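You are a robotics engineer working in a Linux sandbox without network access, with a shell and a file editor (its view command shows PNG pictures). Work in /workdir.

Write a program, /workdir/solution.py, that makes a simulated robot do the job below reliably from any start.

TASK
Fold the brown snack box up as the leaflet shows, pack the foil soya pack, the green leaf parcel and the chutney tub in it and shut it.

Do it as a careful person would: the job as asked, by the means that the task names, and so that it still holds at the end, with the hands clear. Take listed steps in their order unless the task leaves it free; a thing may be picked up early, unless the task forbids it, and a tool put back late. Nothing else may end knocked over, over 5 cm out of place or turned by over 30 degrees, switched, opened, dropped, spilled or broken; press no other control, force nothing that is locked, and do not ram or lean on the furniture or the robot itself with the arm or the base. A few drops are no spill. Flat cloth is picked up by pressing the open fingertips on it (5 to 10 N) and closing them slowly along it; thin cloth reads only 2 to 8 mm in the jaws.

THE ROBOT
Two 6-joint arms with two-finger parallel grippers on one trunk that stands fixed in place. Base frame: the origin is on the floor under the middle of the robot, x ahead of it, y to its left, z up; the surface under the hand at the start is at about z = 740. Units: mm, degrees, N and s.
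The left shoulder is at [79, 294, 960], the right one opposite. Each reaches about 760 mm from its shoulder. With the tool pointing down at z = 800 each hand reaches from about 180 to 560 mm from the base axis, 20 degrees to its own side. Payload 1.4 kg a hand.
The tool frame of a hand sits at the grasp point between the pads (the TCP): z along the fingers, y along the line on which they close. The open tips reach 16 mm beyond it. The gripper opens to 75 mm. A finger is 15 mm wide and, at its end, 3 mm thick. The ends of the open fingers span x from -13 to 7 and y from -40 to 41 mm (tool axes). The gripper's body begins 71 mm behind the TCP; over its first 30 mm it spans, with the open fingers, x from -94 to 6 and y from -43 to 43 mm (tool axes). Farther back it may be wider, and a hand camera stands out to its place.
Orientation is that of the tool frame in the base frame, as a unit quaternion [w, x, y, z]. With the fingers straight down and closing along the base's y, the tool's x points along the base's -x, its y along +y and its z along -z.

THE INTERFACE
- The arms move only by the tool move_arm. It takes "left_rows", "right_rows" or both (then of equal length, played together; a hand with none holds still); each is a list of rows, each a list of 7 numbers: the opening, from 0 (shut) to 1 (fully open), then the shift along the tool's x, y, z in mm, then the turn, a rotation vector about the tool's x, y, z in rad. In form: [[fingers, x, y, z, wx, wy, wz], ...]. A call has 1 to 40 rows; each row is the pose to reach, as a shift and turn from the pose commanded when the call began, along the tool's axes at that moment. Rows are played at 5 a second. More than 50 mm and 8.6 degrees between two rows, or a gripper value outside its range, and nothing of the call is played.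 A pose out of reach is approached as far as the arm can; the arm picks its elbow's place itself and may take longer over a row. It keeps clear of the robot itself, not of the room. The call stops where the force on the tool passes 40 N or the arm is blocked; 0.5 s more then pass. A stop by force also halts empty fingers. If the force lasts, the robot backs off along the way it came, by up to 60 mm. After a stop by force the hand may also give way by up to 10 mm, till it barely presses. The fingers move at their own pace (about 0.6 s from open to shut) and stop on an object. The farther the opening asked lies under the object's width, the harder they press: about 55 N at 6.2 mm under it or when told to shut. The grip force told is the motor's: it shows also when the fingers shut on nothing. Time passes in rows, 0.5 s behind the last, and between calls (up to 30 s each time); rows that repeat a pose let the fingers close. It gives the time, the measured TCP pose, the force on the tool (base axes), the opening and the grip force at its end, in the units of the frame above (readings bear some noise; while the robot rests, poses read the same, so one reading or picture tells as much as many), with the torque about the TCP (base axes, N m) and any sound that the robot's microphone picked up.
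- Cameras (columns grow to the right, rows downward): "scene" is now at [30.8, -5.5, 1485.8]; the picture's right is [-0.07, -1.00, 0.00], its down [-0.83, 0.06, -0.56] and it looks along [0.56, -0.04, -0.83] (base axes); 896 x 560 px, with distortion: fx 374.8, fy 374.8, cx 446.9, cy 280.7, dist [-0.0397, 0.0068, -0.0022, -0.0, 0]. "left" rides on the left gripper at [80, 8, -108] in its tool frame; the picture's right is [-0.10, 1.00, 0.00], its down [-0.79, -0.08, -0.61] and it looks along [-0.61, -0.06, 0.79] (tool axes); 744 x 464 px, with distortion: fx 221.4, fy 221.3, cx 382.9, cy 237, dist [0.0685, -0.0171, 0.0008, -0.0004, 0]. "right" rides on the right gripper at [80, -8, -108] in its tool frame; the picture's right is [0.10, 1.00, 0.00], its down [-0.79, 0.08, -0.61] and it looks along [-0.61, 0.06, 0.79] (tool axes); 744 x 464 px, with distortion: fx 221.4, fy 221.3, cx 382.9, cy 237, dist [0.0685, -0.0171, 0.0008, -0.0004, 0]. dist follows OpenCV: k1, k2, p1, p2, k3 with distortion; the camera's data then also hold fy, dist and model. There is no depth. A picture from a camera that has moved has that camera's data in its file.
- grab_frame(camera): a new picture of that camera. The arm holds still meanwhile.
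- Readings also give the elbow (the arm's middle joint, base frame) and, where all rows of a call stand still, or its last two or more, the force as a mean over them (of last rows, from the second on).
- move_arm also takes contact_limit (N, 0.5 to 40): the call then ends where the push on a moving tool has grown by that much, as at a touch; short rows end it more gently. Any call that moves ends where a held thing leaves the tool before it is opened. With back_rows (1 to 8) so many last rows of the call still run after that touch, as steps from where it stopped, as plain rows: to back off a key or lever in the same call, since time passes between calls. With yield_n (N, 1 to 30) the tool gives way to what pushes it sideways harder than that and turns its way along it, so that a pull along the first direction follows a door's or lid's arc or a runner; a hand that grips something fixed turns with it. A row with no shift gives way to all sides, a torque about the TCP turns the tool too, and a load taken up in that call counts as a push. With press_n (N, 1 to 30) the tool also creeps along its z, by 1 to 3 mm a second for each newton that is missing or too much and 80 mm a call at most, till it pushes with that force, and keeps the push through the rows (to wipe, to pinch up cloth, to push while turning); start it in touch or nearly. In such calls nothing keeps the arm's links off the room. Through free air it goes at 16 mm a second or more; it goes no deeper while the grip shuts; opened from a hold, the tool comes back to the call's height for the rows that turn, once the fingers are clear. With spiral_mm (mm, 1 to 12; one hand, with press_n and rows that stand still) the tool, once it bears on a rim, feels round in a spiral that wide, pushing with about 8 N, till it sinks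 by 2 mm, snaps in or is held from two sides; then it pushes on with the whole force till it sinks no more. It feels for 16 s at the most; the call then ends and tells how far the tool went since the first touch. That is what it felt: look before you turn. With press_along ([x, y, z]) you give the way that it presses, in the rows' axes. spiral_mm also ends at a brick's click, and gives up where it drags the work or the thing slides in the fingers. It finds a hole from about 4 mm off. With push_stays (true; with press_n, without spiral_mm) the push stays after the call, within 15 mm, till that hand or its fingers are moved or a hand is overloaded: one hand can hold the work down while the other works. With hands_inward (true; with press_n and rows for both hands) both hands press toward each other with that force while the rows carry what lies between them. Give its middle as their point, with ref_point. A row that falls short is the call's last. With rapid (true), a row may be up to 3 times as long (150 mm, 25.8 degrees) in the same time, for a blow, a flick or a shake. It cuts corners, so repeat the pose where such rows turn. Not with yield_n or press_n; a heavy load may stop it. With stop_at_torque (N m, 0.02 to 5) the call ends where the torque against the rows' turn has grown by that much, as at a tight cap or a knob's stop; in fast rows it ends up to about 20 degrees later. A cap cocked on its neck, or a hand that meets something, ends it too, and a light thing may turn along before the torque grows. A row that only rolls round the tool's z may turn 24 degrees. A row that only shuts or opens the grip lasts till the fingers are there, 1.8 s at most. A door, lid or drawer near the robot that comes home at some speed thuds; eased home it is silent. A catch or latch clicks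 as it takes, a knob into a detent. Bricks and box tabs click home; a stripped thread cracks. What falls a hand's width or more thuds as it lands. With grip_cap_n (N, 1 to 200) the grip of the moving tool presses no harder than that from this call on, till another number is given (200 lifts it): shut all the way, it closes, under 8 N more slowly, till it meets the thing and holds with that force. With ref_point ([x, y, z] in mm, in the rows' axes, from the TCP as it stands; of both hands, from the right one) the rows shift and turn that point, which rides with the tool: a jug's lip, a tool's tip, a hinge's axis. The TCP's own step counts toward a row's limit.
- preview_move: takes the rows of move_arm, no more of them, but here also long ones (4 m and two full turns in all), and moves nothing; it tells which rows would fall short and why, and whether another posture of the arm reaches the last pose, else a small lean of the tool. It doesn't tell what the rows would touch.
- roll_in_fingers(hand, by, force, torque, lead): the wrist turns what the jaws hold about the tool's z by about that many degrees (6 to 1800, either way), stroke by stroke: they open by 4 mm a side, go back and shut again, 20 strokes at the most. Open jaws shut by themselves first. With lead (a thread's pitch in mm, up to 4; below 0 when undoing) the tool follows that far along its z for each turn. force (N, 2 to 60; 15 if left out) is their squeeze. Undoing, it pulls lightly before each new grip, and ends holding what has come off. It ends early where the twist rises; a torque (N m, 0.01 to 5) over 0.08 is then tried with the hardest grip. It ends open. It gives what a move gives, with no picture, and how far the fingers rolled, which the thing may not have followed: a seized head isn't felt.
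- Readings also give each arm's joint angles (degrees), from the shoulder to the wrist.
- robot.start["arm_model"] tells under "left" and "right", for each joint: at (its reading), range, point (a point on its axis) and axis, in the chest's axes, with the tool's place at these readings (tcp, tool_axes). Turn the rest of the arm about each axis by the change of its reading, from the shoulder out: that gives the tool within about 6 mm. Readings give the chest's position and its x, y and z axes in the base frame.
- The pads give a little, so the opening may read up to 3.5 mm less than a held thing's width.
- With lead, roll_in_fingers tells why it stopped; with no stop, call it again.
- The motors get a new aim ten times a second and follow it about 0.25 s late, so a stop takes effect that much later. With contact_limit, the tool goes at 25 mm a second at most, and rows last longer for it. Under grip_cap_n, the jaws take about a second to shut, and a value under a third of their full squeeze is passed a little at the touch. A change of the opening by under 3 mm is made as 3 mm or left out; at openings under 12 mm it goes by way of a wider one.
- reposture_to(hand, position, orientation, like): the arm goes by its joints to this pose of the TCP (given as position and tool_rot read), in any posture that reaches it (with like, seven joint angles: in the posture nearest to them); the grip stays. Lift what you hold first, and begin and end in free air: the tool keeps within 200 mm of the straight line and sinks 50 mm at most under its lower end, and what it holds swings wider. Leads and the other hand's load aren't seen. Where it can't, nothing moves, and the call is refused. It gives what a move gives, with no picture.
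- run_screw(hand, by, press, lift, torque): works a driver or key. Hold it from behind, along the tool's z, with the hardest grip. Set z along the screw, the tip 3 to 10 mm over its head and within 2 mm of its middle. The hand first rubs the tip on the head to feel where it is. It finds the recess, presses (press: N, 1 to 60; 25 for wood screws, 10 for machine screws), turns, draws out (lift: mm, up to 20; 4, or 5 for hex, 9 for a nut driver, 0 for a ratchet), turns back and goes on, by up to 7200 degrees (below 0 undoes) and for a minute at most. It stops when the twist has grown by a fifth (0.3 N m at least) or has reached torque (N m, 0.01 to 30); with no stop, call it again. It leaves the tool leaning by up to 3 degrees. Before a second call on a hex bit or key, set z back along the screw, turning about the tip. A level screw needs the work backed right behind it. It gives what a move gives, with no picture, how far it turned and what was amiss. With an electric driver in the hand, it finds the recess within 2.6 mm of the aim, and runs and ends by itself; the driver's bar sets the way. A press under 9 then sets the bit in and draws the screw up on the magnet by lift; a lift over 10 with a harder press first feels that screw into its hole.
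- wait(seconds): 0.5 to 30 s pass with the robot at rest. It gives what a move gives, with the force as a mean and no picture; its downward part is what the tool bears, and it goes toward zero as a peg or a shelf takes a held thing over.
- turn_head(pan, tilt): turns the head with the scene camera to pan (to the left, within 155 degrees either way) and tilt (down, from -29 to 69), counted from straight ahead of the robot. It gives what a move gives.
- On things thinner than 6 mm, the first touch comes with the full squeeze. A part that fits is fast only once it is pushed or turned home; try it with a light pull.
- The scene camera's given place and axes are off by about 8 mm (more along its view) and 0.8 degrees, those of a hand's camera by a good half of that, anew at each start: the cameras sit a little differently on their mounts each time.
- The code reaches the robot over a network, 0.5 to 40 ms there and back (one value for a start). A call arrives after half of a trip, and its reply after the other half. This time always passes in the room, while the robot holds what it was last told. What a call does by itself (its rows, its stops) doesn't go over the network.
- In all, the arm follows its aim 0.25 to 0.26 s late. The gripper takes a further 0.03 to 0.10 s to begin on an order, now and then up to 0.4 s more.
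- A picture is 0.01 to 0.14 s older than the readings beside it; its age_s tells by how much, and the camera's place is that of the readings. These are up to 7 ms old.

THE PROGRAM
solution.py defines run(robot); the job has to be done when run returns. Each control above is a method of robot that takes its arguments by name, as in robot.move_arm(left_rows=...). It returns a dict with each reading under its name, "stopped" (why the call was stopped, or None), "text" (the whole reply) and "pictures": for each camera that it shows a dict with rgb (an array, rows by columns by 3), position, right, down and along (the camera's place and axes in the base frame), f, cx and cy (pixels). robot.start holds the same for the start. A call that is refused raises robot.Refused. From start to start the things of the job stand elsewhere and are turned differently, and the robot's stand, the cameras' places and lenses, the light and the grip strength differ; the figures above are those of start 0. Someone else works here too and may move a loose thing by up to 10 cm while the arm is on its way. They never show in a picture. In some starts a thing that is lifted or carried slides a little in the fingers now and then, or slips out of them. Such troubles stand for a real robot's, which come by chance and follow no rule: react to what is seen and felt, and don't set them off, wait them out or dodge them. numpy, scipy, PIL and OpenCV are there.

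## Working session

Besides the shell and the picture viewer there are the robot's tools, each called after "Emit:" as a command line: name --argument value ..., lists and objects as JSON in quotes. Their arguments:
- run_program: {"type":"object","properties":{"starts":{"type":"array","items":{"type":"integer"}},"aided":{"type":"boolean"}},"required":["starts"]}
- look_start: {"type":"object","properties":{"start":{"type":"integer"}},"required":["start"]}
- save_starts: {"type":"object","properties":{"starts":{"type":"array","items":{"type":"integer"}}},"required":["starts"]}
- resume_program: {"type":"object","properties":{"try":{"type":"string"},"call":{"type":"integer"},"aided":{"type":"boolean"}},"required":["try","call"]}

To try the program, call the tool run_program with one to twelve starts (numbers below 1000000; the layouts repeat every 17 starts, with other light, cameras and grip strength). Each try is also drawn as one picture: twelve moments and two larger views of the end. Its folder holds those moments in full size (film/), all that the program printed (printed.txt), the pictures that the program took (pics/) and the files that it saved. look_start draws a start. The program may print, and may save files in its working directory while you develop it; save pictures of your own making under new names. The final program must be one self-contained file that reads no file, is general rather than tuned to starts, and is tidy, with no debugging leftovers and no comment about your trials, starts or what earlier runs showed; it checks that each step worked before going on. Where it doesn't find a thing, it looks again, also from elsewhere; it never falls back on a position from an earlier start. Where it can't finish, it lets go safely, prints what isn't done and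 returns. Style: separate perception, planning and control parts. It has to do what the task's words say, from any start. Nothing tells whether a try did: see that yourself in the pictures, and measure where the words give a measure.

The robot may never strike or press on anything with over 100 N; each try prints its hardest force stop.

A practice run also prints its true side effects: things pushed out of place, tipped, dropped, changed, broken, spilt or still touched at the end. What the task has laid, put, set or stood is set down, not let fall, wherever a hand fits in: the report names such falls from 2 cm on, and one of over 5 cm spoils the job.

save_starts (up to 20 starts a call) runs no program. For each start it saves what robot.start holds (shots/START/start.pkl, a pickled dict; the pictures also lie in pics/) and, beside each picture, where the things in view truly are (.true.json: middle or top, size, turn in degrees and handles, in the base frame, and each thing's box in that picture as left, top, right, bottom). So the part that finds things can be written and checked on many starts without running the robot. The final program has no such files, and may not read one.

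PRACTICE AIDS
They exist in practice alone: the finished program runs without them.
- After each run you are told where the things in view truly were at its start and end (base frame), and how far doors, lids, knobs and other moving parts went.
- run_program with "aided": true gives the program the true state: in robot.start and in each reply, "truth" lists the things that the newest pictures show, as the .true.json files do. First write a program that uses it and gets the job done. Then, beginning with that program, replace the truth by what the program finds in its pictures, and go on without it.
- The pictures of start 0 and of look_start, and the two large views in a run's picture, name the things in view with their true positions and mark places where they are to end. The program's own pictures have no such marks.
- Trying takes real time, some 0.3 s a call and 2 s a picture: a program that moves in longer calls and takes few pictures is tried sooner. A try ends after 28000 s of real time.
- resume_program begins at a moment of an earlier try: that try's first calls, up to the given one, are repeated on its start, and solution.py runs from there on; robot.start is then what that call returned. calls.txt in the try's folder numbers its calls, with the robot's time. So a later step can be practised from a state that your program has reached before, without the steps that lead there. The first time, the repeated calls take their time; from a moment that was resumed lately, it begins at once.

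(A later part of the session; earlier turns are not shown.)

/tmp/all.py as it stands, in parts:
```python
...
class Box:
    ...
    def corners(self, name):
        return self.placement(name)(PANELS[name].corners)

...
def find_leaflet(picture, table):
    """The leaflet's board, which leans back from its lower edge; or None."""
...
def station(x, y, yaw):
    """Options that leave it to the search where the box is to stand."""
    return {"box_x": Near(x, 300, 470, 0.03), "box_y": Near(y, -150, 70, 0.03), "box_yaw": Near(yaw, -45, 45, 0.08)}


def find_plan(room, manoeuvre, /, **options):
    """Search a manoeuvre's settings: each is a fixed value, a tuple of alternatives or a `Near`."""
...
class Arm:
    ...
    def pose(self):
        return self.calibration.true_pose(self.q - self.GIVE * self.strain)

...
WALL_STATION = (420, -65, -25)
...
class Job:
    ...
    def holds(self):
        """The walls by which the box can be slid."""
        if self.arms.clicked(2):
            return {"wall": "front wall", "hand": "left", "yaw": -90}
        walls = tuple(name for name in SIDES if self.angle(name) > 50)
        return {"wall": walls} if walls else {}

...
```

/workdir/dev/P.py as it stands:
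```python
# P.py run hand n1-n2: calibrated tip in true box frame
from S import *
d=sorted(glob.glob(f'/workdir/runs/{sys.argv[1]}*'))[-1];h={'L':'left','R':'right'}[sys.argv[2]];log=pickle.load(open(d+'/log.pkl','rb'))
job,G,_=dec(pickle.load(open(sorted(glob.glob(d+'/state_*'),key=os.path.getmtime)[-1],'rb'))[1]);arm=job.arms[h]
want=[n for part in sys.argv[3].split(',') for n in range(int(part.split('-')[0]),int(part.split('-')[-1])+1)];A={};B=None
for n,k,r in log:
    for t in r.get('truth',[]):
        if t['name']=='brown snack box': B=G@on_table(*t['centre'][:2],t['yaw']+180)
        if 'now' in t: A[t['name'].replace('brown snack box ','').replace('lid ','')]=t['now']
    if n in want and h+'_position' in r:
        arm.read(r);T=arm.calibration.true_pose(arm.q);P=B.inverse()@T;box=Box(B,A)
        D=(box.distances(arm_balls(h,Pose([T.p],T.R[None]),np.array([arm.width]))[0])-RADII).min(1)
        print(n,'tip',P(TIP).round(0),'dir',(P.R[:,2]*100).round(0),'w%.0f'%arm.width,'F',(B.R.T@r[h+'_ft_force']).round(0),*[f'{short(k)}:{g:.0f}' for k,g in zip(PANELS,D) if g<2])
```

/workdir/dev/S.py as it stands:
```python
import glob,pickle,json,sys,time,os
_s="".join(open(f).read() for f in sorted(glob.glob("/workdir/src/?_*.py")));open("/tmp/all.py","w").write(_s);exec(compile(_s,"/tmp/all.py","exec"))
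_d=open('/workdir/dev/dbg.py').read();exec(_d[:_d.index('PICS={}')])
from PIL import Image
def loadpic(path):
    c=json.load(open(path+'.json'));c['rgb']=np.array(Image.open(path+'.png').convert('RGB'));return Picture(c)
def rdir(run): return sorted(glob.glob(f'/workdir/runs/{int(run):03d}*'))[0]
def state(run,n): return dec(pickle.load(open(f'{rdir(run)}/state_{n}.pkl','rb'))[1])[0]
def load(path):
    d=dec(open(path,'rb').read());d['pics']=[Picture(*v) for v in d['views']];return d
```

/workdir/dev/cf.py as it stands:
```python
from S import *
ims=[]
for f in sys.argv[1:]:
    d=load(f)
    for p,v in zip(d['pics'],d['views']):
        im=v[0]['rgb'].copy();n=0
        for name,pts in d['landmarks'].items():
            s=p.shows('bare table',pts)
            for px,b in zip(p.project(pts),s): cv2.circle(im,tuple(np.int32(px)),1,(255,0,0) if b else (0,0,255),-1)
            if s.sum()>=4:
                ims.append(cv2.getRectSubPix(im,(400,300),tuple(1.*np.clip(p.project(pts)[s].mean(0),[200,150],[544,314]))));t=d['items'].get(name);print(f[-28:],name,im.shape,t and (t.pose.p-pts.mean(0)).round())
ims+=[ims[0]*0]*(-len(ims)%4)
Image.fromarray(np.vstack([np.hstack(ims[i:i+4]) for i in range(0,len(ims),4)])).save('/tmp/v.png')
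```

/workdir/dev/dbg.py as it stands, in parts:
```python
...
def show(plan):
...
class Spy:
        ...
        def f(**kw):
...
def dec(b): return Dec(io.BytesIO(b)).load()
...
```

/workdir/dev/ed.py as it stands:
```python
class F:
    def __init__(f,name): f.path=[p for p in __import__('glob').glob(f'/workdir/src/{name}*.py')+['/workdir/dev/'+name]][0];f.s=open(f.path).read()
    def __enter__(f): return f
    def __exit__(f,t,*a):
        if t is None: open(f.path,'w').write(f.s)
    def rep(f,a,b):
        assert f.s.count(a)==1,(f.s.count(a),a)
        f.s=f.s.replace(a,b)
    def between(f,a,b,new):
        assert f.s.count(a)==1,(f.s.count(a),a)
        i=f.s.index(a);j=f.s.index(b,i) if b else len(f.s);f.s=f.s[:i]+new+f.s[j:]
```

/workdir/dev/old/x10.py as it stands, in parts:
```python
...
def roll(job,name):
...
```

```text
truly, parts that move: brown snack box right side turns from 90 (shut) to 0 (open) degrees: 0 at the start, 0 to 146.5 on the way, 88.8 at the end; brown snack box right front ear turns from 90 (shut) to 0 (open) degrees: -0 at the start, -25 to 162.7 on the way, 89.6 at the end; brown snack box front wall turns from 90 (shut) to 0 (open) degrees: -0 at the start, -1 to 90 on the way, 89.6 at the end; brown snack box wall top turns from 90 (shut) to 0 (open) degrees: -0 at the start, -0.2 to 84.9 on the way, 79.6 at the end; brown snack box inner wall turns from 90 (shut) to 0 (open) degrees: -0 at the start, -0 to 109.6 on the way, 99.5 at the end; brown snack box right back ear turns from 90 (shut) to 0 (open) degrees: 0 at the start, -25.4 to 162.8 on the way, 90.4 at the end; brown snack box back wall turns from 90 (shut) to 0 (open) degrees: -0 at the start, -0.9 to 0.2 on the way, -0 at the end; brown snack box left side turns from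 90 (shut) to 0 (open) degrees: 0 at the start, 0 to 151.7 on the way, 90.3 at the end

start 25: the program ran to its end; ended at 932 s after 512 calls; force stops 0; side effects: none; picture: runs/081_start25/film.png
truly, at the start (base frame, mm): brown snack box middle [531.0, -222.0, 741.0], turned 171.0 degrees; foil soya pack middle [488.0, 217.0, 750.0], turned 140.0 degrees; brown snack box inside top [531.0, -224.0, 743.0], turned 171.0 degrees; green leaf parcel middle [473.0, 99.0, 750.0], turned 20.0 degrees; chutney tub middle [680.0, 16.0, 750.0], turned -6.0 degrees; brown snack box right side middle [419.0, -205.0, 741.0], turned to 0.0 degrees (shut 90.0, open 0.0); brown snack box right front ear middle [438.0, -89.0, 741.0], turned to -0.0 degrees (shut 90.0, open 0.0); brown snack box right back ear middle [401.0, -321.0, 741.0], turned to 0.0 degrees (shut 90.0, open 0.0); brown snack box front wall middle [549.0, -106.0, 741.0], turned to -0.0 degrees (shut 90.0, open 0.0); cup rack middle [415.0, 785.0, 748.0], turned -90.0 degrees; brown snack box wall top middle [554.0, -76.0, 741.0], turned to -0.0 degrees (shut 90.0, open 0.0); brown snack box back wall middle [513.0, -339.0, 741.0], turned to -0.0 degrees (shut 90.0, open 0.0); brown snack box inner wall middle [559.0, -47.0, 741.0], turned to -0.0 degrees (shut 90.0, open 0.0); brown snack box right lid wing middle [393.0, -438.0, 741.0], turned to 0.0 degrees (shut 90.0, open 0.0); brown snack box lid middle [495.0, -451.0, 741.0], turned to 0.0 degrees (shut 90.0, open 0.0); brown snack box left side middle [643.0, -240.0, 741.0], turned to 0.0 degrees (shut 90.0, open 0.0)
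truly, at the end (base frame, mm): brown snack box middle [418.0, 35.0, 741.0], turned 149.0 degrees; foil soya pack middle [488.0, 272.0, 750.0], turned -180.0 degrees; brown snack box inside top [417.0, 34.0, 743.0], turned 149.0 degrees; green leaf parcel middle [359.0, 273.0, 750.0], turned 0.0 degrees; chutney tub middle [494.0, 201.0, 750.0], turned -6.0 degrees; brown snack box wall top middle [463.0, 111.0, 795.0], turned to 80.0 degrees (shut 90.0, open 0.0); brown snack box right front ear middle [413.0, 141.0, 769.0], turned to 89.6 degrees (shut 90.0, open 0.0); brown snack box front wall middle [465.0, 114.0, 768.0], turned to 89.5 degrees (shut 90.0, open 0.0); brown snack box inner wall middle [461.0, 108.0, 770.0], turned to 99.1 degrees (shut 90.0, open 0.0); brown snack box lid flap middle [248.0, -249.0, 804.0], turned to 0.0 degrees (shut 90.0, open 0.0); brown snack box right side middle [343.0, 80.0, 768.0], turned to 88.9 degrees (shut 90.0, open 0.0); brown snack box left side middle [492.0, -9.0, 768.0], turned to 89.6 degrees (shut 90.0, open 0.0); brown snack box left lid wing middle [388.0, -214.0, 779.0], turned to 0.3 degrees (shut 90.0, open 0.0); brown snack box right back ear middle [323.0, -10.0, 769.0], turned to 90.7 degrees (shut 90.0, open 0.0); brown snack box lid middle [302.0, -159.0, 778.0], turned to -3.0 degrees (shut 90.0, open 0.0); brown snack box left back ear middle [421.0, -70.0, 768.0], turned to 89.4 degrees (shut 90.0, open 0.0)
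truly, parts that move: brown snack box right side turns from 90 (shut) to 0 (open) degrees: 0 at the start, 0 to 141.3 on the way, 88.9 at the end; brown snack box right front ear turns from 90 (shut) to 0 (open) degrees: -0 at the start, -14.2 to 162.5 on the way, 89.6 at the end; brown snack box right back ear turns from 90 (shut) to 0 (open) degrees: 0 at the start, -14.6 to 162.7 on the way, 90.7 at the end; brown snack box front wall turns from 90 (shut) to 0 (open) degrees: -0 at the start, -0.6 to 90.4 on the way, 89.5 at the end; brown snack box wall top turns from 90 (shut) to 0 (open) degrees: -0 at the start, -0.1 to 96.6 on the way, 80 at the end; brown snack box back wall turns from 90 (shut) to 0 (open) degrees: -0 at the start, -2.3 to 83.7 on the way, 17 at the end; brown snack box inner wall turns from 90 (shut) to 0 (open) degrees: -0 at the start, -0 to 105.6 on the way, 99.1 at the end; brown snack box right lid wing turns from 90 (shut) to 0 (open) degrees: 0 at the start, 0 to 0 on the way, 0 at the end

start 26: the program ran to its end; ended at 936 s after 535 calls; force stops 0; side effects: none; picture: runs/081_start26/film.png
truly, at the start (base frame, mm): brown snack box middle [361.0, -145.0, 741.0], turned -174.0 degrees; foil soya pack middle [330.0, 156.0, 750.0], turned -90.0 degrees; brown snack box inside top [362.0, -146.0, 743.0], turned -174.0 degrees; green leaf parcel middle [475.0, 150.0, 750.0], turned -145.0 degrees; chutney tub middle [551.0, 35.0, 750.0], turned 130.0 degrees; brown snack box inner wall middle [342.0, 32.0, 741.0], turned to -0.0 degrees (shut 90.0, open 0.0); brown snack box wall top middle [345.0, 3.0, 741.0], turned to -0.0 degrees (shut 90.0, open 0.0); brown snack box right front ear middle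 [236.0, -40.0, 741.0], turned to -0.0 degrees (shut 90.0, open 0.0); brown snack box front wall middle [348.0, -27.0, 741.0], turned to -0.0 degrees (shut 90.0, open 0.0); brown snack box right side middle [249.0, -157.0, 741.0], turned to 0.0 degrees (shut 90.0, open 0.0); brown snack box left front ear middle [461.0, -15.0, 741.0], turned to -0.0 degrees (shut 90.0, open 0.0); brown snack box right back ear middle [262.0, -274.0, 741.0], turned to 0.0 degrees (shut 90.0, open 0.0); brown snack box back wall middle [375.0, -262.0, 741.0], turned to -0.0 degrees (shut 90.0, open 0.0); brown snack box left side middle [474.0, -132.0, 741.0], turned to 0.0 degrees (shut 90.0, open 0.0); brown snack box left back ear middle [487.0, -249.0, 741.0], turned to 0.0 degrees (shut 90.0, open 0.0); brown snack box right lid wing middle [285.0, -389.0, 741.0], turned to 0.0 degrees (shut 90.0, open 0.0)
truly, at the end (base frame, mm): brown snack box middle [393.0, -75.0, 741.0], turned 154.0 degrees; foil soya pack middle [487.0, 252.0, 750.0], turned -1.0 degrees; brown snack box inside top [392.0, -77.0, 743.0], turned 154.0 degrees; green leaf parcel middle [302.0, 256.0, 750.0], turned 179.0 degrees; chutney tub middle [335.0, 197.0, 750.0], turned 129.0 degrees; brown snack box wall top middle [432.0, 4.0, 795.0], turned to 80.2 degrees (shut 90.0, open 0.0); brown snack box inner wall middle [430.0, 0.0, 770.0], turned to 98.9 degrees (shut 90.0, open 0.0); brown snack box front wall middle [433.0, 7.0, 768.0], turned to 89.6 degrees (shut 90.0, open 0.0); brown snack box right front ear middle [381.0, 29.0, 768.0], turned to 89.6 degrees (shut 90.0, open 0.0); brown snack box left side middle [470.0, -114.0, 768.0], turned to 90.1 degrees (shut 90.0, open 0.0); brown snack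 box right side middle [315.0, -37.0, 768.0], turned to 89.6 degrees (shut 90.0, open 0.0); brown snack box left back ear middle [405.0, -180.0, 768.0], turned to 89.9 degrees (shut 90.0, open 0.0); brown snack box right back ear middle [302.0, -129.0, 768.0], turned to 90.4 degrees (shut 90.0, open 0.0); brown snack box back wall middle [340.0, -181.0, 741.0], turned to -0.0 degrees (shut 90.0, open 0.0); brown snack box lid middle [290.0, -283.0, 741.0], turned to 0.0 degrees (shut 90.0, open 0.0); brown snack box left lid wing middle [380.0, -331.0, 742.0], turned to 0.2 degrees (shut 90.0, open 0.0)
truly, parts that move: brown snack box inner wall turns from 90 (shut) to 0 (open) degrees: -0 at the start, -0 to 111.1 on the way, 98.9 at the end; brown snack box wall top turns from 90 (shut) to 0 (open) degrees: -0 at the start, -0.1 to 97.1 on the way, 80.2 at the end; brown snack box right front ear turns from 90 (shut) to 0 (open) degrees: -0 at the start, -62.9 to 162.4 on the way, 89.6 at the end; brown snack box front wall turns from 90 (shut) to 0 (open) degrees: -0 at the start, -1.8 to 90 on the way, 89.6 at the end; brown snack box right side turns from 90 (shut) to 0 (open) degrees: 0 at the start, 0 to 157.6 on the way, 89.6 at the end; brown snack box left front ear turns from 90 (shut) to 0 (open) degrees: -0 at the start, -39.1 to 147.7 on the way, 89.6 at the end; brown snack box right back ear turns from 90 (shut) to 0 (open) degrees: 0 at the start, -63.3 to 162.7 on the way, 90.4 at the end; brown snack box back wall turns from 90 (shut) to 0 (open) degrees: -0 at the start, -1.3 to 0.3 on the way, -0 at the end

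start 28: the program ran to its end; ended at 1397 s after 790 calls; force stops 0; side effects: none; picture: runs/081_start28/film.png
truly, at the start (base frame, mm): brown snack box middle [463.0, -282.0, 741.0], turned -161.0 degrees; foil soya pack middle [497.0, 146.0, 750.0], turned -157.0 degrees; brown snack box inside top [464.0, -284.0, 743.0], turned -161.0 degrees; green leaf parcel middle [654.0, -138.0, 750.0], turned 119.0 degrees; chutney tub middle [614.0, 34.0, 750.0], turned -17.0 degrees; brown snack box right front ear middle [318.0, -209.0, 741.0], turned to -0.0 degrees (shut 90.0, open 0.0); brown snack box right side middle [356.0, -320.0, 741.0], turned to 0.0 degrees (shut 90.0, open 0.0); brown snack box front wall middle [424.0, -171.0, 741.0], turned to -0.0 degrees (shut 90.0, open 0.0); brown snack box wall top middle [414.0, -142.0, 741.0], turned to -0.0 degrees (shut 90.0, open 0.0); brown snack box inner wall middle [404.0, -115.0, 741.0], turned to -0.0 degrees (shut 90.0, open 0.0); brown snack box right back ear middle [396.0, -431.0, 741.0], turned to 0.0 degrees (shut 90.0, open 0.0); brown snack box left front ear middle [531.0, -134.0, 741.0], turned to -0.0 degrees (shut 90.0, open 0.0); brown snack box back wall middle [502.0, -394.0, 741.0], turned to -0.0 degrees (shut 90.0, open 0.0); brown snack box left side middle [570.0, -245.0, 741.0], turned to 0.0 degrees (shut 90.0, open 0.0); brown snack box left back ear middle [609.0, -356.0, 741.0], turned to 0.0 degrees (shut 90.0, open 0.0); brown snack box right lid wing middle [444.0, -538.0, 741.0], turned to 0.0 degrees (shut 90.0, open 0.0)
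truly, at the end (base frame, mm): cup rack middle [415.0, 735.0, 748.0], turned -90.0 degrees; brown snack box back wall middle [410.0, -114.0, 768.0], turned to 87.7 degrees (shut 90.0, open 0.0); brown snack box wall top middle [393.0, 67.0, 795.0], turned to 77.3 degrees (shut 90.0, open 0.0); brown snack box front wall middle [393.0, 70.0, 768.0], turned to 89.6 degrees (shut 90.0, open 0.0); brown snack box inner wall middle [393.0, 63.0, 770.0], turned to 101.7 degrees (shut 90.0, open 0.0); brown snack box lid flap middle [394.0, 58.0, 766.0], turned to 85.4 degrees (shut 90.0, open 0.0)
truly, parts that move: brown snack box right front ear turns from 90 (shut) to 0 (open) degrees: -0 at the start, -19.7 to 162.2 on the way, 89.6 at the end; brown snack box right side turns from 90 (shut) to 0 (open) degrees: 0 at the start, 0 to 145.9 on the way, 89.7 at the end; brown snack box front wall turns from 90 (shut) to 0 (open) degrees: -0 at the start, -2 to 90.4 on the way, 89.6 at the end; brown snack box wall top turns from 90 (shut) to 0 (open) degrees: -0 at the start, -0.1 to 90.6 on the way, 77.3 at the end; brown snack box inner wall turns from 90 (shut) to 0 (open) degrees: -0 at the start, -0 to 109.4 on the way, 101.7 at the end; brown snack box right back ear turns from 90 (shut) to 0 (open) degrees: 0 at the start, -19.9 to 162 on the way, 89.8 at the end; brown snack box left front ear turns from 90 (shut) to 0 (open) degrees: -0 at the start, -68.8 to 151.4 on the way, 89.6 at the end; brown snack box back wall turns from 90 (shut) to 0 (open) degrees: -0 at the start, -2.1 to 90.5 on the way, 87.7 at the end

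start 29: the program ran to its end; ended at 1021 s after 562 calls; force stops 1, the hardest at 40 N; side effects: snack box flap is still touched; picture: runs/081_start29/film.png
truly, at the start (base frame, mm): brown snack box middle [428.0, -80.0, 741.0], turned -160.0 degrees; foil soya pack middle [350.0, 214.0, 750.0], turned 130.0 degrees; brown snack box inside top [429.0, -82.0, 743.0], turned -160.0 degrees; green leaf parcel middle [532.0, 286.0, 750.0], turned 82.0 degrees; chutney tub middle [564.0, 159.0, 750.0], turned -69.0 degrees; brown snack box right side middle [322.0, -119.0, 741.0], turned to 0.0 degrees (shut 90.0, open 0.0); brown snack box right front ear middle [281.0, -9.0, 741.0], turned to -0.0 degrees (shut 90.0, open 0.0); brown snack box right back ear middle [363.0, -229.0, 741.0], turned to 0.0 degrees (shut 90.0, open 0.0); brown snack box front wall middle [387.0, 31.0, 741.0], turned to -0.0 degrees (shut 90.0, open 0.0); brown snack box wall top middle [377.0, 59.0, 741.0], turned to -0.0 degrees (shut 90.0, open 0.0); brown snack box inner wall middle [366.0, 87.0, 741.0], turned to -0.0 degrees (shut 90.0, open 0.0); brown snack box back wall middle [469.0, -191.0, 741.0], turned to -0.0 degrees (shut 90.0, open 0.0); brown snack box left side middle [534.0, -41.0, 741.0], turned to 0.0 degrees (shut 90.0, open 0.0); brown snack box left front ear middle [493.0, 70.0, 741.0], turned to -0.0 degrees (shut 90.0, open 0.0); brown snack box right lid wing middle [413.0, -336.0, 741.0], turned to 0.0 degrees (shut 90.0, open 0.0); brown snack box left back ear middle [575.0, -151.0, 741.0], turned to 0.0 degrees (shut 90.0, open 0.0)
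truly, at the end (base frame, mm): brown snack box middle [402.0, -107.0, 742.0], turned 148.0 degrees; foil soya pack middle [351.0, 215.0, 750.0], turned 132.0 degrees; brown snack box inside top [401.0, -108.0, 744.0], turned 148.0 degrees; green leaf parcel middle [532.0, 286.0, 750.0], turned 82.0 degrees; chutney tub middle [306.0, 321.0, 750.0], turned -69.0 degrees; brown snack box lid flap middle [226.0, -392.0, 790.0], turned to 0.0 degrees (shut 90.0, open 0.0); brown snack box left lid wing middle [368.0, -358.0, 771.0], turned to 0.4 degrees (shut 90.0, open 0.0); brown snack box lid middle [282.0, -301.0, 770.0], turned to -3.4 degrees (shut 90.0, open 0.0); brown snack box right lid wing middle [193.0, -250.0, 771.0], turned to 0.0 degrees (shut 90.0, open 0.0); brown snack box back wall middle [340.0, -207.0, 748.0], turned to 14.5 degrees (shut 90.0, open 0.0); brown snack box left back ear middle [404.0, -212.0, 768.0], turned to 89.4 degrees (shut 90.0, open 0.0); brown snack box right back ear middle [307.0, -152.0, 769.0], turned to 90.5 degrees (shut 90.0, open 0.0); brown snack box left side middle [476.0, -153.0, 769.0], turned to 90.2 degrees (shut 90.0, open 0.0); brown snack box right side middle [328.0, -61.0, 769.0], turned to 88.9 degrees (shut 90.0, open 0.0)
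truly, parts that move: brown snack box right side turns from 90 (shut) to 0 (open) degrees: 0 at the start, 0 to 152 on the way, 88.9 at the end; brown snack box right front ear turns from 90 (shut) to 0 (open) degrees: -0 at the start, -43.9 to 162.7 on the way, 89.6 at the end; brown snack box right back ear turns from 90 (shut) to 0 (open) degrees: 0 at the start, -44.3 to 163 on the way, 90.5 at the end; brown snack box front wall turns from 90 (shut) to 0 (open) degrees: -0 at the start, -1.7 to 90.4 on the way, 89.6 at the end; brown snack box wall top turns from 90 (shut) to 0 (open) degrees: -0 at the start, -0.2 to 96.8 on the way, 79.9 at the end; brown snack box inner wall turns from 90 (shut) to 0 (open) degrees: -0 at the start, -0 to 106.4 on the way, 99.2 at the end; brown snack box back wall turns from 90 (shut) to 0 (open) degrees: -0 at the start, -2.1 to 81.1 on the way, 14.5 at the end; brown snack box left side turns from 90 (shut) to 0 (open) degrees: 0 at the start, 0 to 151.5 on the way, 90.2 at the end

start 32: the program ran to its end; ended at 1070 s after 612 calls; force stops 0; side effects: none; picture: runs/081_start32/film.png
truly, at the start (base frame, mm): brown snack box middle [455.0, -123.0, 741.0], turned -146.0 degrees; foil soya pack middle [505.0, 159.0, 750.0], turned -148.0 degrees; brown snack box inside top [456.0, -124.0, 743.0], turned -146.0 degrees; green leaf parcel middle [645.0, 75.0, 750.0], turned -101.0 degrees; chutney tub middle [329.0, 118.0, 750.0], turned 82.0 degrees; brown snack box inner wall middle [357.0, 25.0, 741.0], turned to -0.0 degrees (shut 90.0, open 0.0); brown snack box wall top middle [373.0, 0.0, 741.0], turned to -0.0 degrees (shut 90.0, open 0.0); brown snack box left front ear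 middle [484.0, 38.0, 741.0], turned to -0.0 degrees (shut 90.0, open 0.0); brown snack box right front ear middle [296.0, -88.0, 741.0], turned to -0.0 degrees (shut 90.0, open 0.0); brown snack box front wall middle [390.0, -24.0, 741.0], turned to -0.0 degrees (shut 90.0, open 0.0); brown snack box right side middle [361.0, -186.0, 741.0], turned to 0.0 degrees (shut 90.0, open 0.0); brown snack box right back ear middle [427.0, -283.0, 741.0], turned to 0.0 degrees (shut 90.0, open 0.0); brown snack box back wall middle [521.0, -221.0, 741.0], turned to -0.0 degrees (shut 90.0, open 0.0); brown snack box left side middle [549.0, -60.0, 741.0], turned to 0.0 degrees (shut 90.0, open 0.0); brown snack box right lid wing middle [500.0, -375.0, 741.0], turned to 0.0 degrees (shut 90.0, open 0.0); brown snack box left back ear middle [615.0, -158.0, 741.0], turned to 0.0 degrees (shut 90.0, open 0.0)
truly, at the end (base frame, mm): brown snack box middle [392.0, 48.0, 741.0], turned 154.0 degrees; foil soya pack middle [379.0, 248.0, 750.0], turned 180.0 degrees; brown snack box inside top [392.0, 47.0, 743.0], turned 154.0 degrees; green leaf parcel middle [575.0, 278.0, 750.0], turned -107.0 degrees; chutney tub middle [496.0, 250.0, 750.0], turned 81.0 degrees; brown snack box lid flap middle [257.0, -232.0, 857.0], turned to 0.0 degrees (shut 90.0, open 0.0); brown snack box left lid wing middle [390.0, -193.0, 809.0], turned to 0.2 degrees (shut 90.0, open 0.0); brown snack box lid middle [299.0, -145.0, 807.0], turned to -1.3 degrees (shut 90.0, open 0.0); brown snack box right front ear middle [379.0, 153.0, 769.0], turned to 89.6 degrees (shut 90.0, open 0.0); brown snack box wall top middle [431.0, 128.0, 795.0], turned to 80.1 degrees (shut 90.0, open 0.0);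 brown snack box right lid wing middle [205.0, -103.0, 809.0], turned to 0.1 degrees (shut 90.0, open 0.0); brown snack box front wall middle [432.0, 131.0, 768.0], turned to 89.6 degrees (shut 90.0, open 0.0); brown snack box inner wall middle [429.0, 124.0, 770.0], turned to 99.0 degrees (shut 90.0, open 0.0); brown snack box right side middle [314.0, 86.0, 768.0], turned to 88.9 degrees (shut 90.0, open 0.0)
truly, parts that move: brown snack box inner wall turns from 90 (shut) to 0 (open) degrees: -0 at the start, -0 to 110 on the way, 99 at the end; brown snack box wall top turns from 90 (shut) to 0 (open) degrees: -0 at the start, -0.2 to 96.8 on the way, 80.1 at the end; brown snack box left front ear turns from 90 (shut) to 0 (open) degrees: -0 at the start, -69 to 151.8 on the way, 89.6 at the end; brown snack box right front ear turns from 90 (shut) to 0 (open) degrees: -0 at the start, -19.2 to 162.1 on the way, 89.6 at the end; brown snack box front wall turns from 90 (shut) to 0 (open) degrees: -0 at the start, -2.6 to 90.4 on the way, 89.6 at the end; brown snack box right side turns from 90 (shut) to 0 (open) degrees: 0 at the start, 0 to 144.5 on the way, 88.9 at the end; brown snack box right back ear turns from 90 (shut) to 0 (open) degrees: 0 at the start, -19.5 to 162.7 on the way, 90.2 at the end; brown snack box back wall turns from 90 (shut) to 0 (open) degrees: -0 at the start, -2 to 84.6 on the way, 28.8 at the end

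start 33: the program ran to its end; ended at 1404 s after 789 calls; force stops 0; side effects: none; picture: runs/081_start33/film.png
truly, at the start (base frame, mm): brown snack box middle [333.0, -147.0, 741.0], turned -175.0 degrees; foil soya pack middle [468.0, 297.0, 750.0], turned -61.0 degrees; brown snack box inside top [333.0, -149.0, 743.0], turned -175.0 degrees; green leaf parcel middle [433.0, 158.0, 750.0], turned -174.0 degrees; chutney tub middle [271.0, 195.0, 750.0], turned -94.0 degrees; brown snack box front wall middle [323.0, -29.0, 741.0], turned to -0.0 degrees (shut 90.0, open 0.0); brown snack box right side middle [220.0, -156.0, 741.0], turned to 0.0 degrees (shut 90.0, open 0.0); brown snack box wall top middle [321.0, 1.0, 741.0], turned to -0.0 degrees (shut 90.0, open 0.0); brown snack box right front ear middle [211.0, -39.0, 741.0], turned to -0.0 degrees (shut 90.0, open 0.0); brown snack box left side middle [446.0, -138.0, 741.0], turned to 0.0 degrees (shut 90.0, open 0.0); brown snack box inner wall middle [319.0, 30.0, 741.0], turned to 0.0 degrees (shut 90.0, open 0.0); brown snack box left front ear middle [436.0, -21.0, 741.0], turned to -0.0 degrees (shut 90.0, open 0.0); brown snack box back wall middle [342.0, -265.0, 741.0], turned to -0.0 degrees (shut 90.0, open 0.0); brown snack box right back ear middle [230.0, -273.0, 741.0], turned to 0.0 degrees (shut 90.0, open 0.0); brown snack box left back ear middle [455.0, -255.0, 741.0], turned to 0.0 degrees (shut 90.0, open 0.0); brown snack box lid middle [351.0, -378.0, 741.0], turned to 0.0 degrees (shut 90.0, open 0.0)
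truly, at the end (base frame, mm): brown snack box back wall middle [404.0, -117.0, 768.0], turned to 87.8 degrees (shut 90.0, open 0.0); brown snack box wall top middle [383.0, 63.0, 795.0], turned to 77.8 degrees (shut 90.0, open 0.0); brown snack box front wall middle [383.0, 67.0, 768.0], turned to 89.6 degrees (shut 90.0, open 0.0); brown snack box inner wall middle [383.0, 60.0, 770.0], turned to 101.2 degrees (shut 90.0, open 0.0); brown snack box lid flap middle [384.0, 55.0, 766.0], turned to 85.4 degrees (shut 90.0, open 0.0)
truly, parts that move: brown snack box front wall turns from 90 (shut) to 0 (open) degrees: -0 at the start, -0.3 to 90.4 on the way, 89.6 at the end; brown snack box right side turns from 90 (shut) to 0 (open) degrees: 0 at the start, 0 to 144.1 on the way, 89.7 at the end; brown snack box wall top turns from 90 (shut) to 0 (open) degrees: -0 at the start, -0.2 to 88.7 on the way, 77.8 at the end; brown snack box right front ear turns from 90 (shut) to 0 (open) degrees: -0 at the start, -17.9 to 162.4 on the way, 89.6 at the end; brown snack box left side turns from 90 (shut) to 0 (open) degrees: 0 at the start, 0 to 156.3 on the way, 89.7 at the end; brown snack box inner wall turns from 90 (shut) to 0 (open) degrees: 0 at the start, 0 to 108 on the way, 101.2 at the end; brown snack box left front ear turns from 90 (shut) to 0 (open) degrees: -0 at the start, -58.8 to 152.2 on the way, 89.6 at the end; brown snack box back wall turns from 90 (shut) to 0 (open) degrees: -0 at the start, -1.6 to 90.5 on the way, 87.8 at the end
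```

```bash
cd /workdir/dev; python M.py 081 | sed 's/<[0-9]* pry:20 row 1. (right ): blocked[^>]*>//g' | cut -c1-900
```

```text
start17 v11,11 as as [87 locate [ 6.8 -4.5 0. ] err [ 7.9 -5.1 0.1]] p-1 p-1 p-2 p-0 p-1 p-1 p-0 p-1 p-1 p23 p38 p71 264 FAILED Failed('the right side does not stay up') [] t=447 @(438,-76,741,15,t0) RS=73 tub(499,210,750,t0) soya(381,259,750,t0) leaf(555,303,750,t0)
start18 v11,11 as p22 p39 p70 c85 s p20 p37 p71 c91 s e89 s e90 s e90 e90 s 432:FW++89 BW <490 moved box> <490 INT box has moved>0 BW <503 moved box> <503 INT box has moved>0 BW <521 moved box> <521 INT box has moved>1 BW <535 moved box> <535 INT box has moved>0 544 FAILED Failed('the back wall does not come up') [] t=962 @(412,-104,741,-31,t0) WT=80 IW=99 tub(398,249,750,t0) soya(307,224,750,t0) leaf(470,277,750,t0)
start20 v11,11 as <64 set_aside:10/put_down:5 row 4 (left ): held thing left tool>INT as as p21 p36 p68 c93 p25 p52 p71 c95 s e88 s e91 s e89 e91 s 456:FW++89 BW26 s w87 s w87 w61 pk pk <736 pack:4/put_down:5 row 6 (left ): held thing left tool>INT <739 back_out left row 7 (row 7: joint 4 at its end (1 is at shoulder); short by 9.0 mm and 0.0 de> pk pk 802:SH86,91 848 DONE t=1461 @(395,-19,741,3,t0) WT=80 IW=99
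start21 v11,11 as as as p15 p29 p70 c86 s p16 p31 p66 c89 e89 e88 e91 s e90 426 FAILED Failed('there is no room to roll front wall') [] t=756 @(368,-92,742,3,t0) RS=85 LS=84 tub(477,198,750,t0) soya(322,267,750,t0) leaf(497,259,750,t0)
start23 v11,11 as p22 p38 p69 c88 p20 p38 p71 c91 s e88 e88 e90 e93 s 372:FW++89 BW <421 moved box> <421 INT box has moved>1 BW <439 moved box> <439 INT box has moved>1 BW <457 moved box> <457 INT box has moved> <461 park/reach right row 1 (row 1: arm can't take that pose from this posture; short by 0.0 mm an>1 BW <475 moved box> <475 INT box has moved> <478 back_out right row 7 (row 7: joint 4 at its end (1 is at shoulder); short by 10.0 mm and 0.0 > <482 park/reach right row 9 (row 9: joint 4 at its end (1 is at shoulder); short by 11.0 mm and 1.> 482 FAILED Interrupted('right hand out of reach, approached as far as the arm can: row 9 (row 9: joint 4 at its end (1 is at the shoulder); short by 11.0 mm and [] t=862 @(411,-65,741,-24,t0) WT=80 IW=99 tub(444,293,750,t0) soya(355,262,750,t0) leaf(531,272,750,t0)
start24 v11,11 p27/21 p44 p70 c89 s p16 p29 p <175 pry:20 row 1 (right ): 40 N >INT30 p64 c <211 crease_ov:10 row 16 (right ): blocked ( on something outside)>86 s e88 s e92 e88 s e91 s 422:FW++88 BW <483 moved box> <483 INT box has moved> <488 park/reach right row 2 (row 2: joint 4 at its end (1 is at shoulder); short by 12.0 mm and 1.> 488 FAILED Interrupted('right hand out of reach, approached as far as the arm can: row 2 (row 2: joint 4 at its end (1 is at the shoulder); short by 12.0 mm and [] t=930 @(398,-65,741,-25,t0) WT=80 tub(453,217,750,t0) soya(306,355,750,t0) leaf(486,346,750,t0)
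start25 v11,10 as as 101:rk as p15 p29 p65 c83 p27 p51 p72 c90 s e89 e89 e91 e92 s 421:FW++88 BW15 s w <507 moved box> <507 INT box has moved> <510 back_out left row 7 (row 7: joint 4 at its end (1 is at shoulder); short by 7.0 mm and 0.0 de> <511 park/reach left row 3 (row 3: joint 4 at its end (1 is at shoulder); short by 3.0 mm and 1.0 > <512 park/reach left row 6 (row 6: joint 4 at its end (1 is at shoulder); short by 11.0 mm and 1.0> 512 FAILED Interrupted('left hand out of reach, approached as far as the arm can: row 6 (row 6: joint 4 at its end (1 is at the shoulder); short by 11.0 mm and 1 [] t=931 @(433,21,741,-30,t0) WT=80 IW=99 BW=17 LID=-3 tub(509,188,750,t0) soya(503,259,750,t0) leaf(374,259,750,t0)
start26 v11,11 as as as p26 p55 p72 c89 s p22 p64 c95 s e86 s e90 s e91 s e91 s 472:FW++89 BW <530 moved box> <530 INT box has moved> <535 park/reach right row 1 (row 1: joint 4 at its end (1 is at shoulder); short by 11.0 mm and 1.> 535 FAILED Interrupted('right hand out of reach, approached as far as the arm can: row 1 (row 1: joint 4 at its end (1 is at the shoulder); short by 11.0 mm and [] t=936 @(407,-69,741,-25,t0) WT=80 IW=99 tub(345,201,750,t0) soya(497,259,750,t0) leaf(311,260,750,t0)
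start28 v11,11 as as 117:rk 134:rk as [160 locate unseen err [ 2.4 -0.2 0.1]] p 17 p 30 p 73 c95 p23 p54 p72 c <287 crease_ov:13 stopped stopped (right ): blocked ( on something outside)> <287 crease_ov:13 stopped (right ) blocked ( on something outside)> <288 crease_ov:14 right row 2 (row 2: joint 4 at its end (1 is at shoulder); short by 11.0 mm and >INT <291 back_out right row 1 (row 1: joint 4 at its end (1 is at shoulder); short by 14.0 mm and 0.0 >79 c <304 crease_ov:13 stopped stopped (right ): blocked> <304 crease_ov:13 stopped (right ) blocked>86 s e88 e90 e90 e90 s 471:FW <505 roll_fron:56/settle row 1 (left ): held thing left tool>++89 BW28 s w87 s w90 w61 pk pk pk [731 locate [ 3. 1.4 -1.4] err [ 6.7 1.5 -0.4]] 752:SH86,95 790 DONE t=1396 @(392,-19,741,6,t0) FL=85
start29 v11,11 as p21 p37 p <133 pry:24 row 2 (left ): 40 N >INT69 c <153 crease_ov:11 row 14 (right ): blocked ( on something outside)>77 s c91 p20 p36 p70 c89 e87 s e90 e91 s e90 s 427:FW <462 roll_fron:50 left row 1 (row 1: arm can't take that pose from this posture; short by 0.0 mm a> <464 roll_fron:51/release:2 row 7 (left ): held thing left tool>++89 BW11 BW <517 moved box> <517 INT box has moved>12 BW <535 moved box> <535 INT box has moved>12 BW <553 moved box> <553 INT box has moved>11 562 FAILED Failed('the back wall does not come up') [] t=1021 @(416,-101,742,-31,t0) WT=80 IW=99 BW=14 LID=-3 tub(315,325,750,t0) soya(361,219,750,t0) leaf(542,292,750,t0)
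start32 v11,11 as as <99 set_aside:10/put_down:5 row 4 (left ): held thing left tool>INT <102 back_out left row 7 (row 7: joint 4 at its end (1 is at shoulder); short by 21.0 mm and 1.0 d> as <126 set_aside:10/put_down:6 row 2 (left ): held thing left tool>INT <129 back_out left row 7 (row 7: joint 4 at its end (1 is at shoulder); short by 11.0 mm and 0.0 d> as 167:rk 181:rk 198:rk 215:rk p20 p35 p71 s c86 p25 p53 p71 c94 e89 e90 e89 e91 s 482:FW++ <515 roll_fron:62 row 1 (left ): held thing left tool>88 BW29 s w <564 moved box> <564 INT box has moved>2 w <577 moved box> <577 INT box has moved>2 w <590 moved box> <590 INT box has moved>2 w <603 moved box> <603 INT box has moved>2 612 FAILED Failed('the left wing does not stay in') [] t=1070 @(397,58,741,-26,t0) WT=80 IW=99 BW=29 tub(502,260,750,t0) soya(385,258,750,t0) leaf(581,288,750,t0)
start33 v11,11 as as p26 p70 c93 s p15 p28 p59 c85 s e88 e90 e88 e90 s 412:FW++88 BW26 s <491 moved box> <491 INT box has moved> s <509 moved box> <509 INT box has moved> w(P24)81 w91 s w87 w60 pk pk pk 748:SH86,95 789 DONE t=1403 @(390,-18,741,5,t0) FL=85
```

```bash
cd /workdir/dev; R=../runs/081_start; python cf.py ${R}18/confirm_0490.pkl ${R}23/confirm_0421.pkl ${R}25/confirm_0507.pkl ${R}33/confirm_0491.pkl; python -c "
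from PIL import Image
Image.open('/tmp/v.png').resize((1200,225)).save('/tmp/v.png')"; bash L 081_start17 0 125 | cut -c1-150; bash T 081_start17 100 122; python P.py 081_start17 L 105-112
```

```text
081_start18/confirm_0490.pkl box (464, 744, 3) None
081_start23/confirm_0421.pkl box (464, 744, 3) None
081_start25/confirm_0507.pkl box (464, 744, 3) None
081_start33/confirm_0491.pkl box (464, 744, 3) None
/workdir/runs/081_start17
57 ready views 11 11 G [ 11.6 -11.2  -0.1] leaflet [ 738. -184.   -5.  442.]
57 set_aside x380 left flip0 soya(423,180,27) y260 P0  loc [-2.   3.2  0.6] err [-1.4  1.1 -0.4] => (470,-80,14)
77 set_aside x500 turn-16 left flip0 spin-39 lean-31 tub(676,137,0) y212 P7  loc [ 6.8 -4.5  0. ] err [ 7.9 -5.1  0.1] => (470,-80,14)
108 pry left yaw90 tilt25 along-23 RS P10  => (467,-79,14) RS=-1 RFE=1 RBE=1
120 pry left yaw90 tilt25 along-16 RS P9 
100 :10/put_down:11 L5 F[0 -1 1] w46.4 tub(500,210,755,t0)
101 :10/put_down:13 L4 F[-1 0 1] w55.4 tub(500,210,750,t0)
102 :10/put_down:14 L4 F[0 -1 -1] w55.4 
# 108 look (470,-80,14)
# 108 pry left yaw90 tilt25 along-23 RS P10 
112 :17 L10 F[1 1 18] w74.8 
113 :18 L6 F[0 -5 26] w67.8 @(468,-79,741,14,t0) 
114 :20 L14 F[6 -6 24] w2.3 
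115 :24 L14 F[-3 1 -1] w75.0 
# 120 look (467,-79,14) RS=-1 RFE=1 RBE=1
# 120 pry left yaw90 tilt25 along-16 RS P9 
105 tip [-62. 548. 211.] dir [ 13. -50. -86.] w75 F [-0. -1.  0.]
109 tip [-111.   26.   25.] dir [  4. -42. -91.] w75 F [-1.  3.  0.]
112 tip [-117.   19.   -0.] dir [  2. -41. -91.] w75 F [ 1.  1. 18.] base:-3
```

View /tmp/v.png

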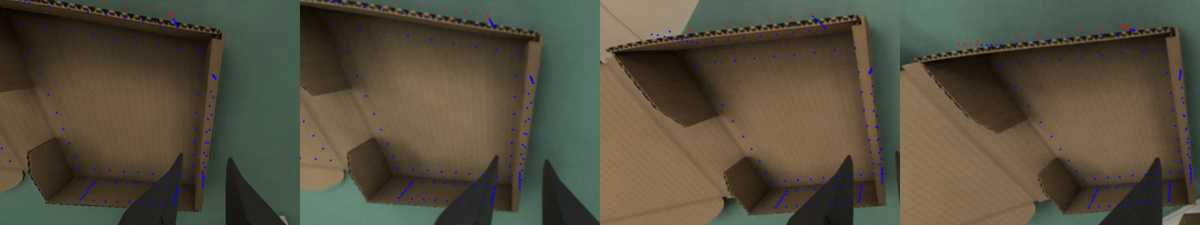

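```bash
cd /workdir/dev; python - <<'E'
from ed import F
with F('a') as f:
    f.between('''        """Points well inside those panels''','''    def offsets''','''        """Points well inside the base, its walls and the flat lid, through which no table should be seen."""
        base, lid = (0.85 * corners + 0.15 * corners.mean(0) for corners in map(self.corners, ("base", "lid")))
        rings = [base] + [lid] * int(self.angles["back wall"] < 5) + [base + 42 * Z] * int(self.angles["front wall"] > 80)
        return np.vstack([np.linspace(ring, np.roll(ring, 1, 0), 10, endpoint=False).reshape(-1, 3) for ring in rings])

''')
E
for d in ../runs/079_* ../runs/081_*; do bash L $(basename $d) | grep -E "^[0-9]+ (pry|drag)" | awk -v s=${d##*t} '{k=($0~/ RS P/)?"RS":"LS"; if($2=="drag"||!(k in done)) {print s,$0; if($2!="drag" && $0!~/S=-?[0-9] /) done[k]=1}}' ; done | sed 's/ [RL][FB]E=[^ ]*//g' | cut -c1-110 | grep -E "tilt|drag|^17"
```

```text
0 113 pry left yaw90 tilt25 along-23 RS P10  => (455,-83,15) RS=21
10 345 pry left yaw90 tilt16 along4 RS P7  => (385,-75,27) RS=22
11 274 pry right yaw-90 tilt-9 RS P3  => (431,-48,-33) RS=3
11 286 pry right yaw-90 tilt-9 RS P3  => (428,-46,-33) RS=24
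13 211 pry right yaw-90 tilt-11 along-3 RS P4  => (386,-58,-20) RS=23
14 193 pry right yaw-90 tilt18 LS P6 
14 279 pry left yaw90 tilt19 RS P6  => (417,-57,18) RS=24
2 162 pry left yaw90 tilt9 along3 RS P3  => (377,-47,30) RS=1
2 179 pry left yaw90 tilt8 RS P3  => (376,-47,30) RS=3
2 196 pry left yaw90 tilt10 along9 RS P4  => (372,-50,31) RS=23
3 104 pry right yaw-90 tilt-25 lean25 RS P28  => (493,-125,-5) RS=-3
3 119 pry right yaw-90 tilt-25 lean25 RS P28  => (495,-126,-6) RS=10
3 233 pry right yaw90 tilt9 along-3 LS P3  => (387,-72,-19) LS=24
4 187 pry right yaw90 tilt-25 along14 lean38 RS P16  => (351,-148,11) RS=23
5 157 pry right yaw-90 tilt3 along-34 lean38 RS P19 stand:0 => (350,-130,-17) RS=18
8 116 pry right yaw90 tilt-5 lean25 RS P22  => (534,-224,-8) RS=8
8 131 pry right yaw90 tilt-5 lean25 RS P22  => (534,-224,-8) RS=17
8 261 pry left yaw-90 tilt-25 along10 LS P8  => (426,-42,21) LS=20
17 108 pry left yaw90 tilt25 along-23 RS P10  => (467,-79,14) RS=-1
17 120 pry left yaw90 tilt25 along-16 RS P9  => (465,-79,15) RS=-1
17 133 pry left yaw90 tilt25 along-14 RS P9  => (462,-78,15) RS=-2
17 150 pry left yaw90 tilt25 along-8 RS P8  => (459,-78,15) RS=-0
17 162 pry left yaw90 tilt25 along-4 RS P8  => (456,-77,15) RS=-1
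17 174 pry left yaw90 tilt25 RS P8  => (454,-77,15) RS=-1
17 186 pry left yaw90 tilt25 RS P9  => (451,-77,15) RS=-0
17 203 pry left yaw90 tilt24 RS P9  => (449,-77,15) RS=-1
17 215 pry left yaw90 tilt22 RS P10  => (444,-76,15) RS=-1
17 227 pry left yaw90 tilt22 along-5 RS P11  => (444,-76,15) RS=23
18 180 pry right yaw-90 tilt-8 RS P2  => (399,-48,-23) RS=20
20 125 drag right roll180 ->(411,-46,-7) P0  => (437,-85,-15)
20 143 pry right yaw-90 tilt-25 lean40 RS P12  => (437,-86,-14) RS=21
20 201 pry right yaw90 tilt17 along-35 LS P9 
21 218 pry right yaw-90 tilt-8 along-26 lean39 RS P17 stand:2 => (349,-32,-17) RS=16
23 79 pry right yaw90 tilt3 along-4 LS P1  => (418,-23,-34) LS=22
23 140 pry right yaw-90 tilt-4 RS P1  => (403,-16,-32) RS=20
24 139 pry right yaw90 tilt-15 lean35 RS P15  => (393,-140,-3) RS=16
25 143 drag right roll180 ->(436,-89,-8) P0  => (463,-143,-14)
25 156 pry right yaw-90 tilt-12 lean37 RS P12  => (462,-143,-14) RS=15
25 204 pry right yaw90 tilt10 along-17 LS P5 
26 224 pry right yaw-90 tilt-13 along-3 RS P7  => (384,-57,-20) RS=22
28 243 pry right yaw90 tilt16 lean42 RS P8  => (405,-315,27) RS=23
29 87 pry left yaw90 tilt24 RS P7  => (439,-74,20) RS=21
32 229 pry left yaw90 tilt25 along-28 RS P10  => (457,-113,34) RS=20
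32 297 pry right yaw90 tilt3 along-4 LS P2  => (362,-52,-2) ERR[-2.1 -1.7  0.7] LS=25
33 185 pry right yaw-90 tilt-9 along7 lean37 RS P12  => (386,-51,-17) RS=15
```

```bash
cd /workdir/dev; bash L 081_start21 380 430 | cut -c1-190; cat > /tmp/a.py <<'E'
from S import *
job=dec(pickle.load(open('../runs/081_start21/state_426.pkl','rb'))[1])[0];room=job.room
print({n:(i.foot.p[:2].round()) for n,i in job.items.items()},job.leaflet.pose((-70,0,-150)).round(),job.leaflet.pose.yaw,job.leaflet.size)
e=find_plan(room,roll_front_wall,**station(*WALL_STATION));print(show(e))
print(show(find_plan(room,slide,goal=e.box.pose,**job.holds())))
E
python - </tmp/a.py; bash L 079_start4 395 420 | cut -c1-190;  bash L 079_start4 57 57 | head -2
```

```text
/workdir/runs/081_start21
396   look (369,-93,3) RS=85
396 fold_ear yaw90 tilt84 lead5 roll180 RBE spot170 P2  => (369,-93,3) RBE=90
426 FAILED Failed('there is no room to roll front wall') []
426 end t=756 cpu=82 @(368,-92,742,3,t0) RS=85 LS=84 RFE=90 LFE=90 RBE=90 LBE=89 tub(477,198,750,t0) soya(322,267,750,t0) leaf(497,259,750,t0)
{'chutney tub': array([476., 198.]), 'foil soya pack': array([320., 268.]), 'green leaf parcel': array([497., 259.])} [ 515. -233.  740.] 13.789062500000002 [150.  441.7 320. ]
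roll_front_wall tilt-36 along33 first_tilt-27 side_yaw90 side_tilt44 side_along-24 top_yaw-26 top_turn-6 top_tilt-3 top_lean22 top_along-62 box_x385 box_y-30 box_yaw-16 P93 BAL:-11 stand:-0 OA:0
slide left yaw90 percent91 ->(385,-30,-16) RS P79 BAL:-14
/workdir/runs/079_start4
401   look (336,-48,-2) RBE=92
401 slide left yaw90 ->(391,0,-23) RS P6 BAL:4 => (390,0,-22) RS=83
418 roll_front_wall tilt-36 side_yaw90 side_along-28 top_yaw-26 top_turn-6 top_tilt-6 top_lean22 top_along-61 P11 
/workdir/runs/079_start4
57 ready views 11 11 G [-1.3  3.4 -0.4] leaflet [ 516. -240.   14.  385.]
```

```bash
cd /workdir/dev; cat > /tmp/a.py <<'E'
from S import *
for d in sorted(glob.glob('../runs/079_*')+glob.glob('../runs/081_*')):
    log=pickle.load(open(d+'/log.pkl','rb'));last=None;o=[]
    for n,k,r in log:
        for t in r.get('truth',[]):
            if t['name']=='leaflet':
                v=np.r_[t['centre'][:2],t['yaw']]
                if last is None or np.abs(v-last).max()>2: o.append((n,*v.astype(int).tolist()));last=v;sz=t['size']
    L=[]
    for f in (sorted(glob.glob(d+'/look_*'))[i] for i in (0,-1)):
        q=load(f);l=find_leaflet(q['pics'][0],q['table']);L.append(l and np.r_[l.pose((-70,0,-150))[:2],l.pose.yaw,l.size[1]].round().astype(int))
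    print(d[8:],int(d.split('start')[1])%17,*L,o[:6],sz if o else '')
a=load('../runs/081_start21/look_0426.pkl');b=load(sorted(glob.glob('../runs/079_start4/look_*'))[0])
Image.fromarray(np.hstack([q['views'][0][0]['rgb'][100:420,200:800] for q in (a,b)])).save('/tmp/v.png')
E
python - </tmp/a.py
```

```text
079_start0 0 [ 724 -187   -5  438] [ 724 -187   -5  438] [(44, 815, -182, -95)] [420.0, 193.0, 265.0]
079_start10 10 [ 660 -406    4  441] [ 660 -405    3  442] [(200, 746, -409, -86)] [420.0, 193.0, 265.0]
079_start11 11 [ 734 -262    1  437] [ 737 -262    0  437] [(32, 823, -274, -90)] [420.0, 193.0, 265.0]
079_start13 13 [ 603 -104    1  436] [ 604 -102    1  439] [(22, 704, -100, -88)] [420.0, 193.0, 265.0]
079_start14 14 [ 758 -341    3  439] [ 758 -340    3  438] [(46, 846, -330, -87)] [420.0, 193.0, 265.0]
079_start2 2 [ 689 -154   -4  438] [ 689 -154   -4  438] [(32, 767, -155, -94)] [420.0, 193.0, 265.0]
079_start3 3 [ 654 -359    0  439] [ 654 -359    0  439] [(46, 754, -362, -92)] [420.0, 193.0, 265.0]
079_start4 4 [ 517 -240   14  385] [ 502 -375   31  436] [(2, 604, -194, -76), (433, 620, -198, -79), (697, 566, -286, -59), (703, 569, -281, -60), (711, 573, -279, -61), (771, 582, -326, -58)] [420.0, 193.0, 265.0]
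079_start5 5 [ 611 -221    2  436] [ 611 -221    2  436] [(20, 698, -205, -87)] [420.0, 193.0, 265.0]
079_start8 8 [ 750 -162   -4  436] [ 751 -162   -4  437] [(32, 837, -169, -94)] [420.0, 193.0, 265.0]
081_start17 0 [ 738 -183   -5  440] [ 738 -183   -5  440] [(44, 815, -182, -95)] [420.0, 193.0, 265.0]
081_start18 1 [ 643 -177   -4  437] [ 643 -177   -4  437] [(18, 725, -187, -95)] [420.0, 193.0, 265.0]
081_start20 3 [ 663 -366   -3  440] [ 660 -390   -2  391] [(46, 754, -362, -92)] [420.0, 193.0, 265.0]
081_start21 4 [ 516 -232   14  441] [ 534 -305   13  277] [(2, 604, -194, -76), (311, 607, -193, -77)] [420.0, 193.0, 265.0]
081_start23 6 [ 700 -231    7  436] [ 700 -242    7  413] [(50, 786, -225, -82)] [420.0, 193.0, 265.0]
081_start24 7 [607  35 -19 439] [607  35 -19 439] [(50, 700, -6, -108)] [420.0, 193.0, 265.0]
081_start25 8 [ 763 -176   -4  437] [ 763 -176   -4  437] [(32, 837, -169, -94)] [420.0, 193.0, 265.0]
081_start26 9 [ 637 -256  -14  438] [ 637 -256  -14  438] [(44, 710, -285, -105)] [420.0, 193.0, 265.0]
081_start28 11 [ 726 -272    0  437] [ 726 -272    0  437] [(32, 823, -274, -90)] [420.0, 193.0, 265.0]
081_start29 12 [699 -57   4 436] [699 -57   4 436] [(14, 776, -61, -86)] [420.0, 193.0, 265.0]
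081_start32 15 [ 738 -102    1  439] [ 738 -102    1  439] [(169, 825, -110, -89)] [420.0, 193.0, 265.0]
081_start33 16 [ 597 -146   11  436] [ 598 -146   11  436] [(20, 693, -129, -77)] [420.0, 193.0, 265.0]
```

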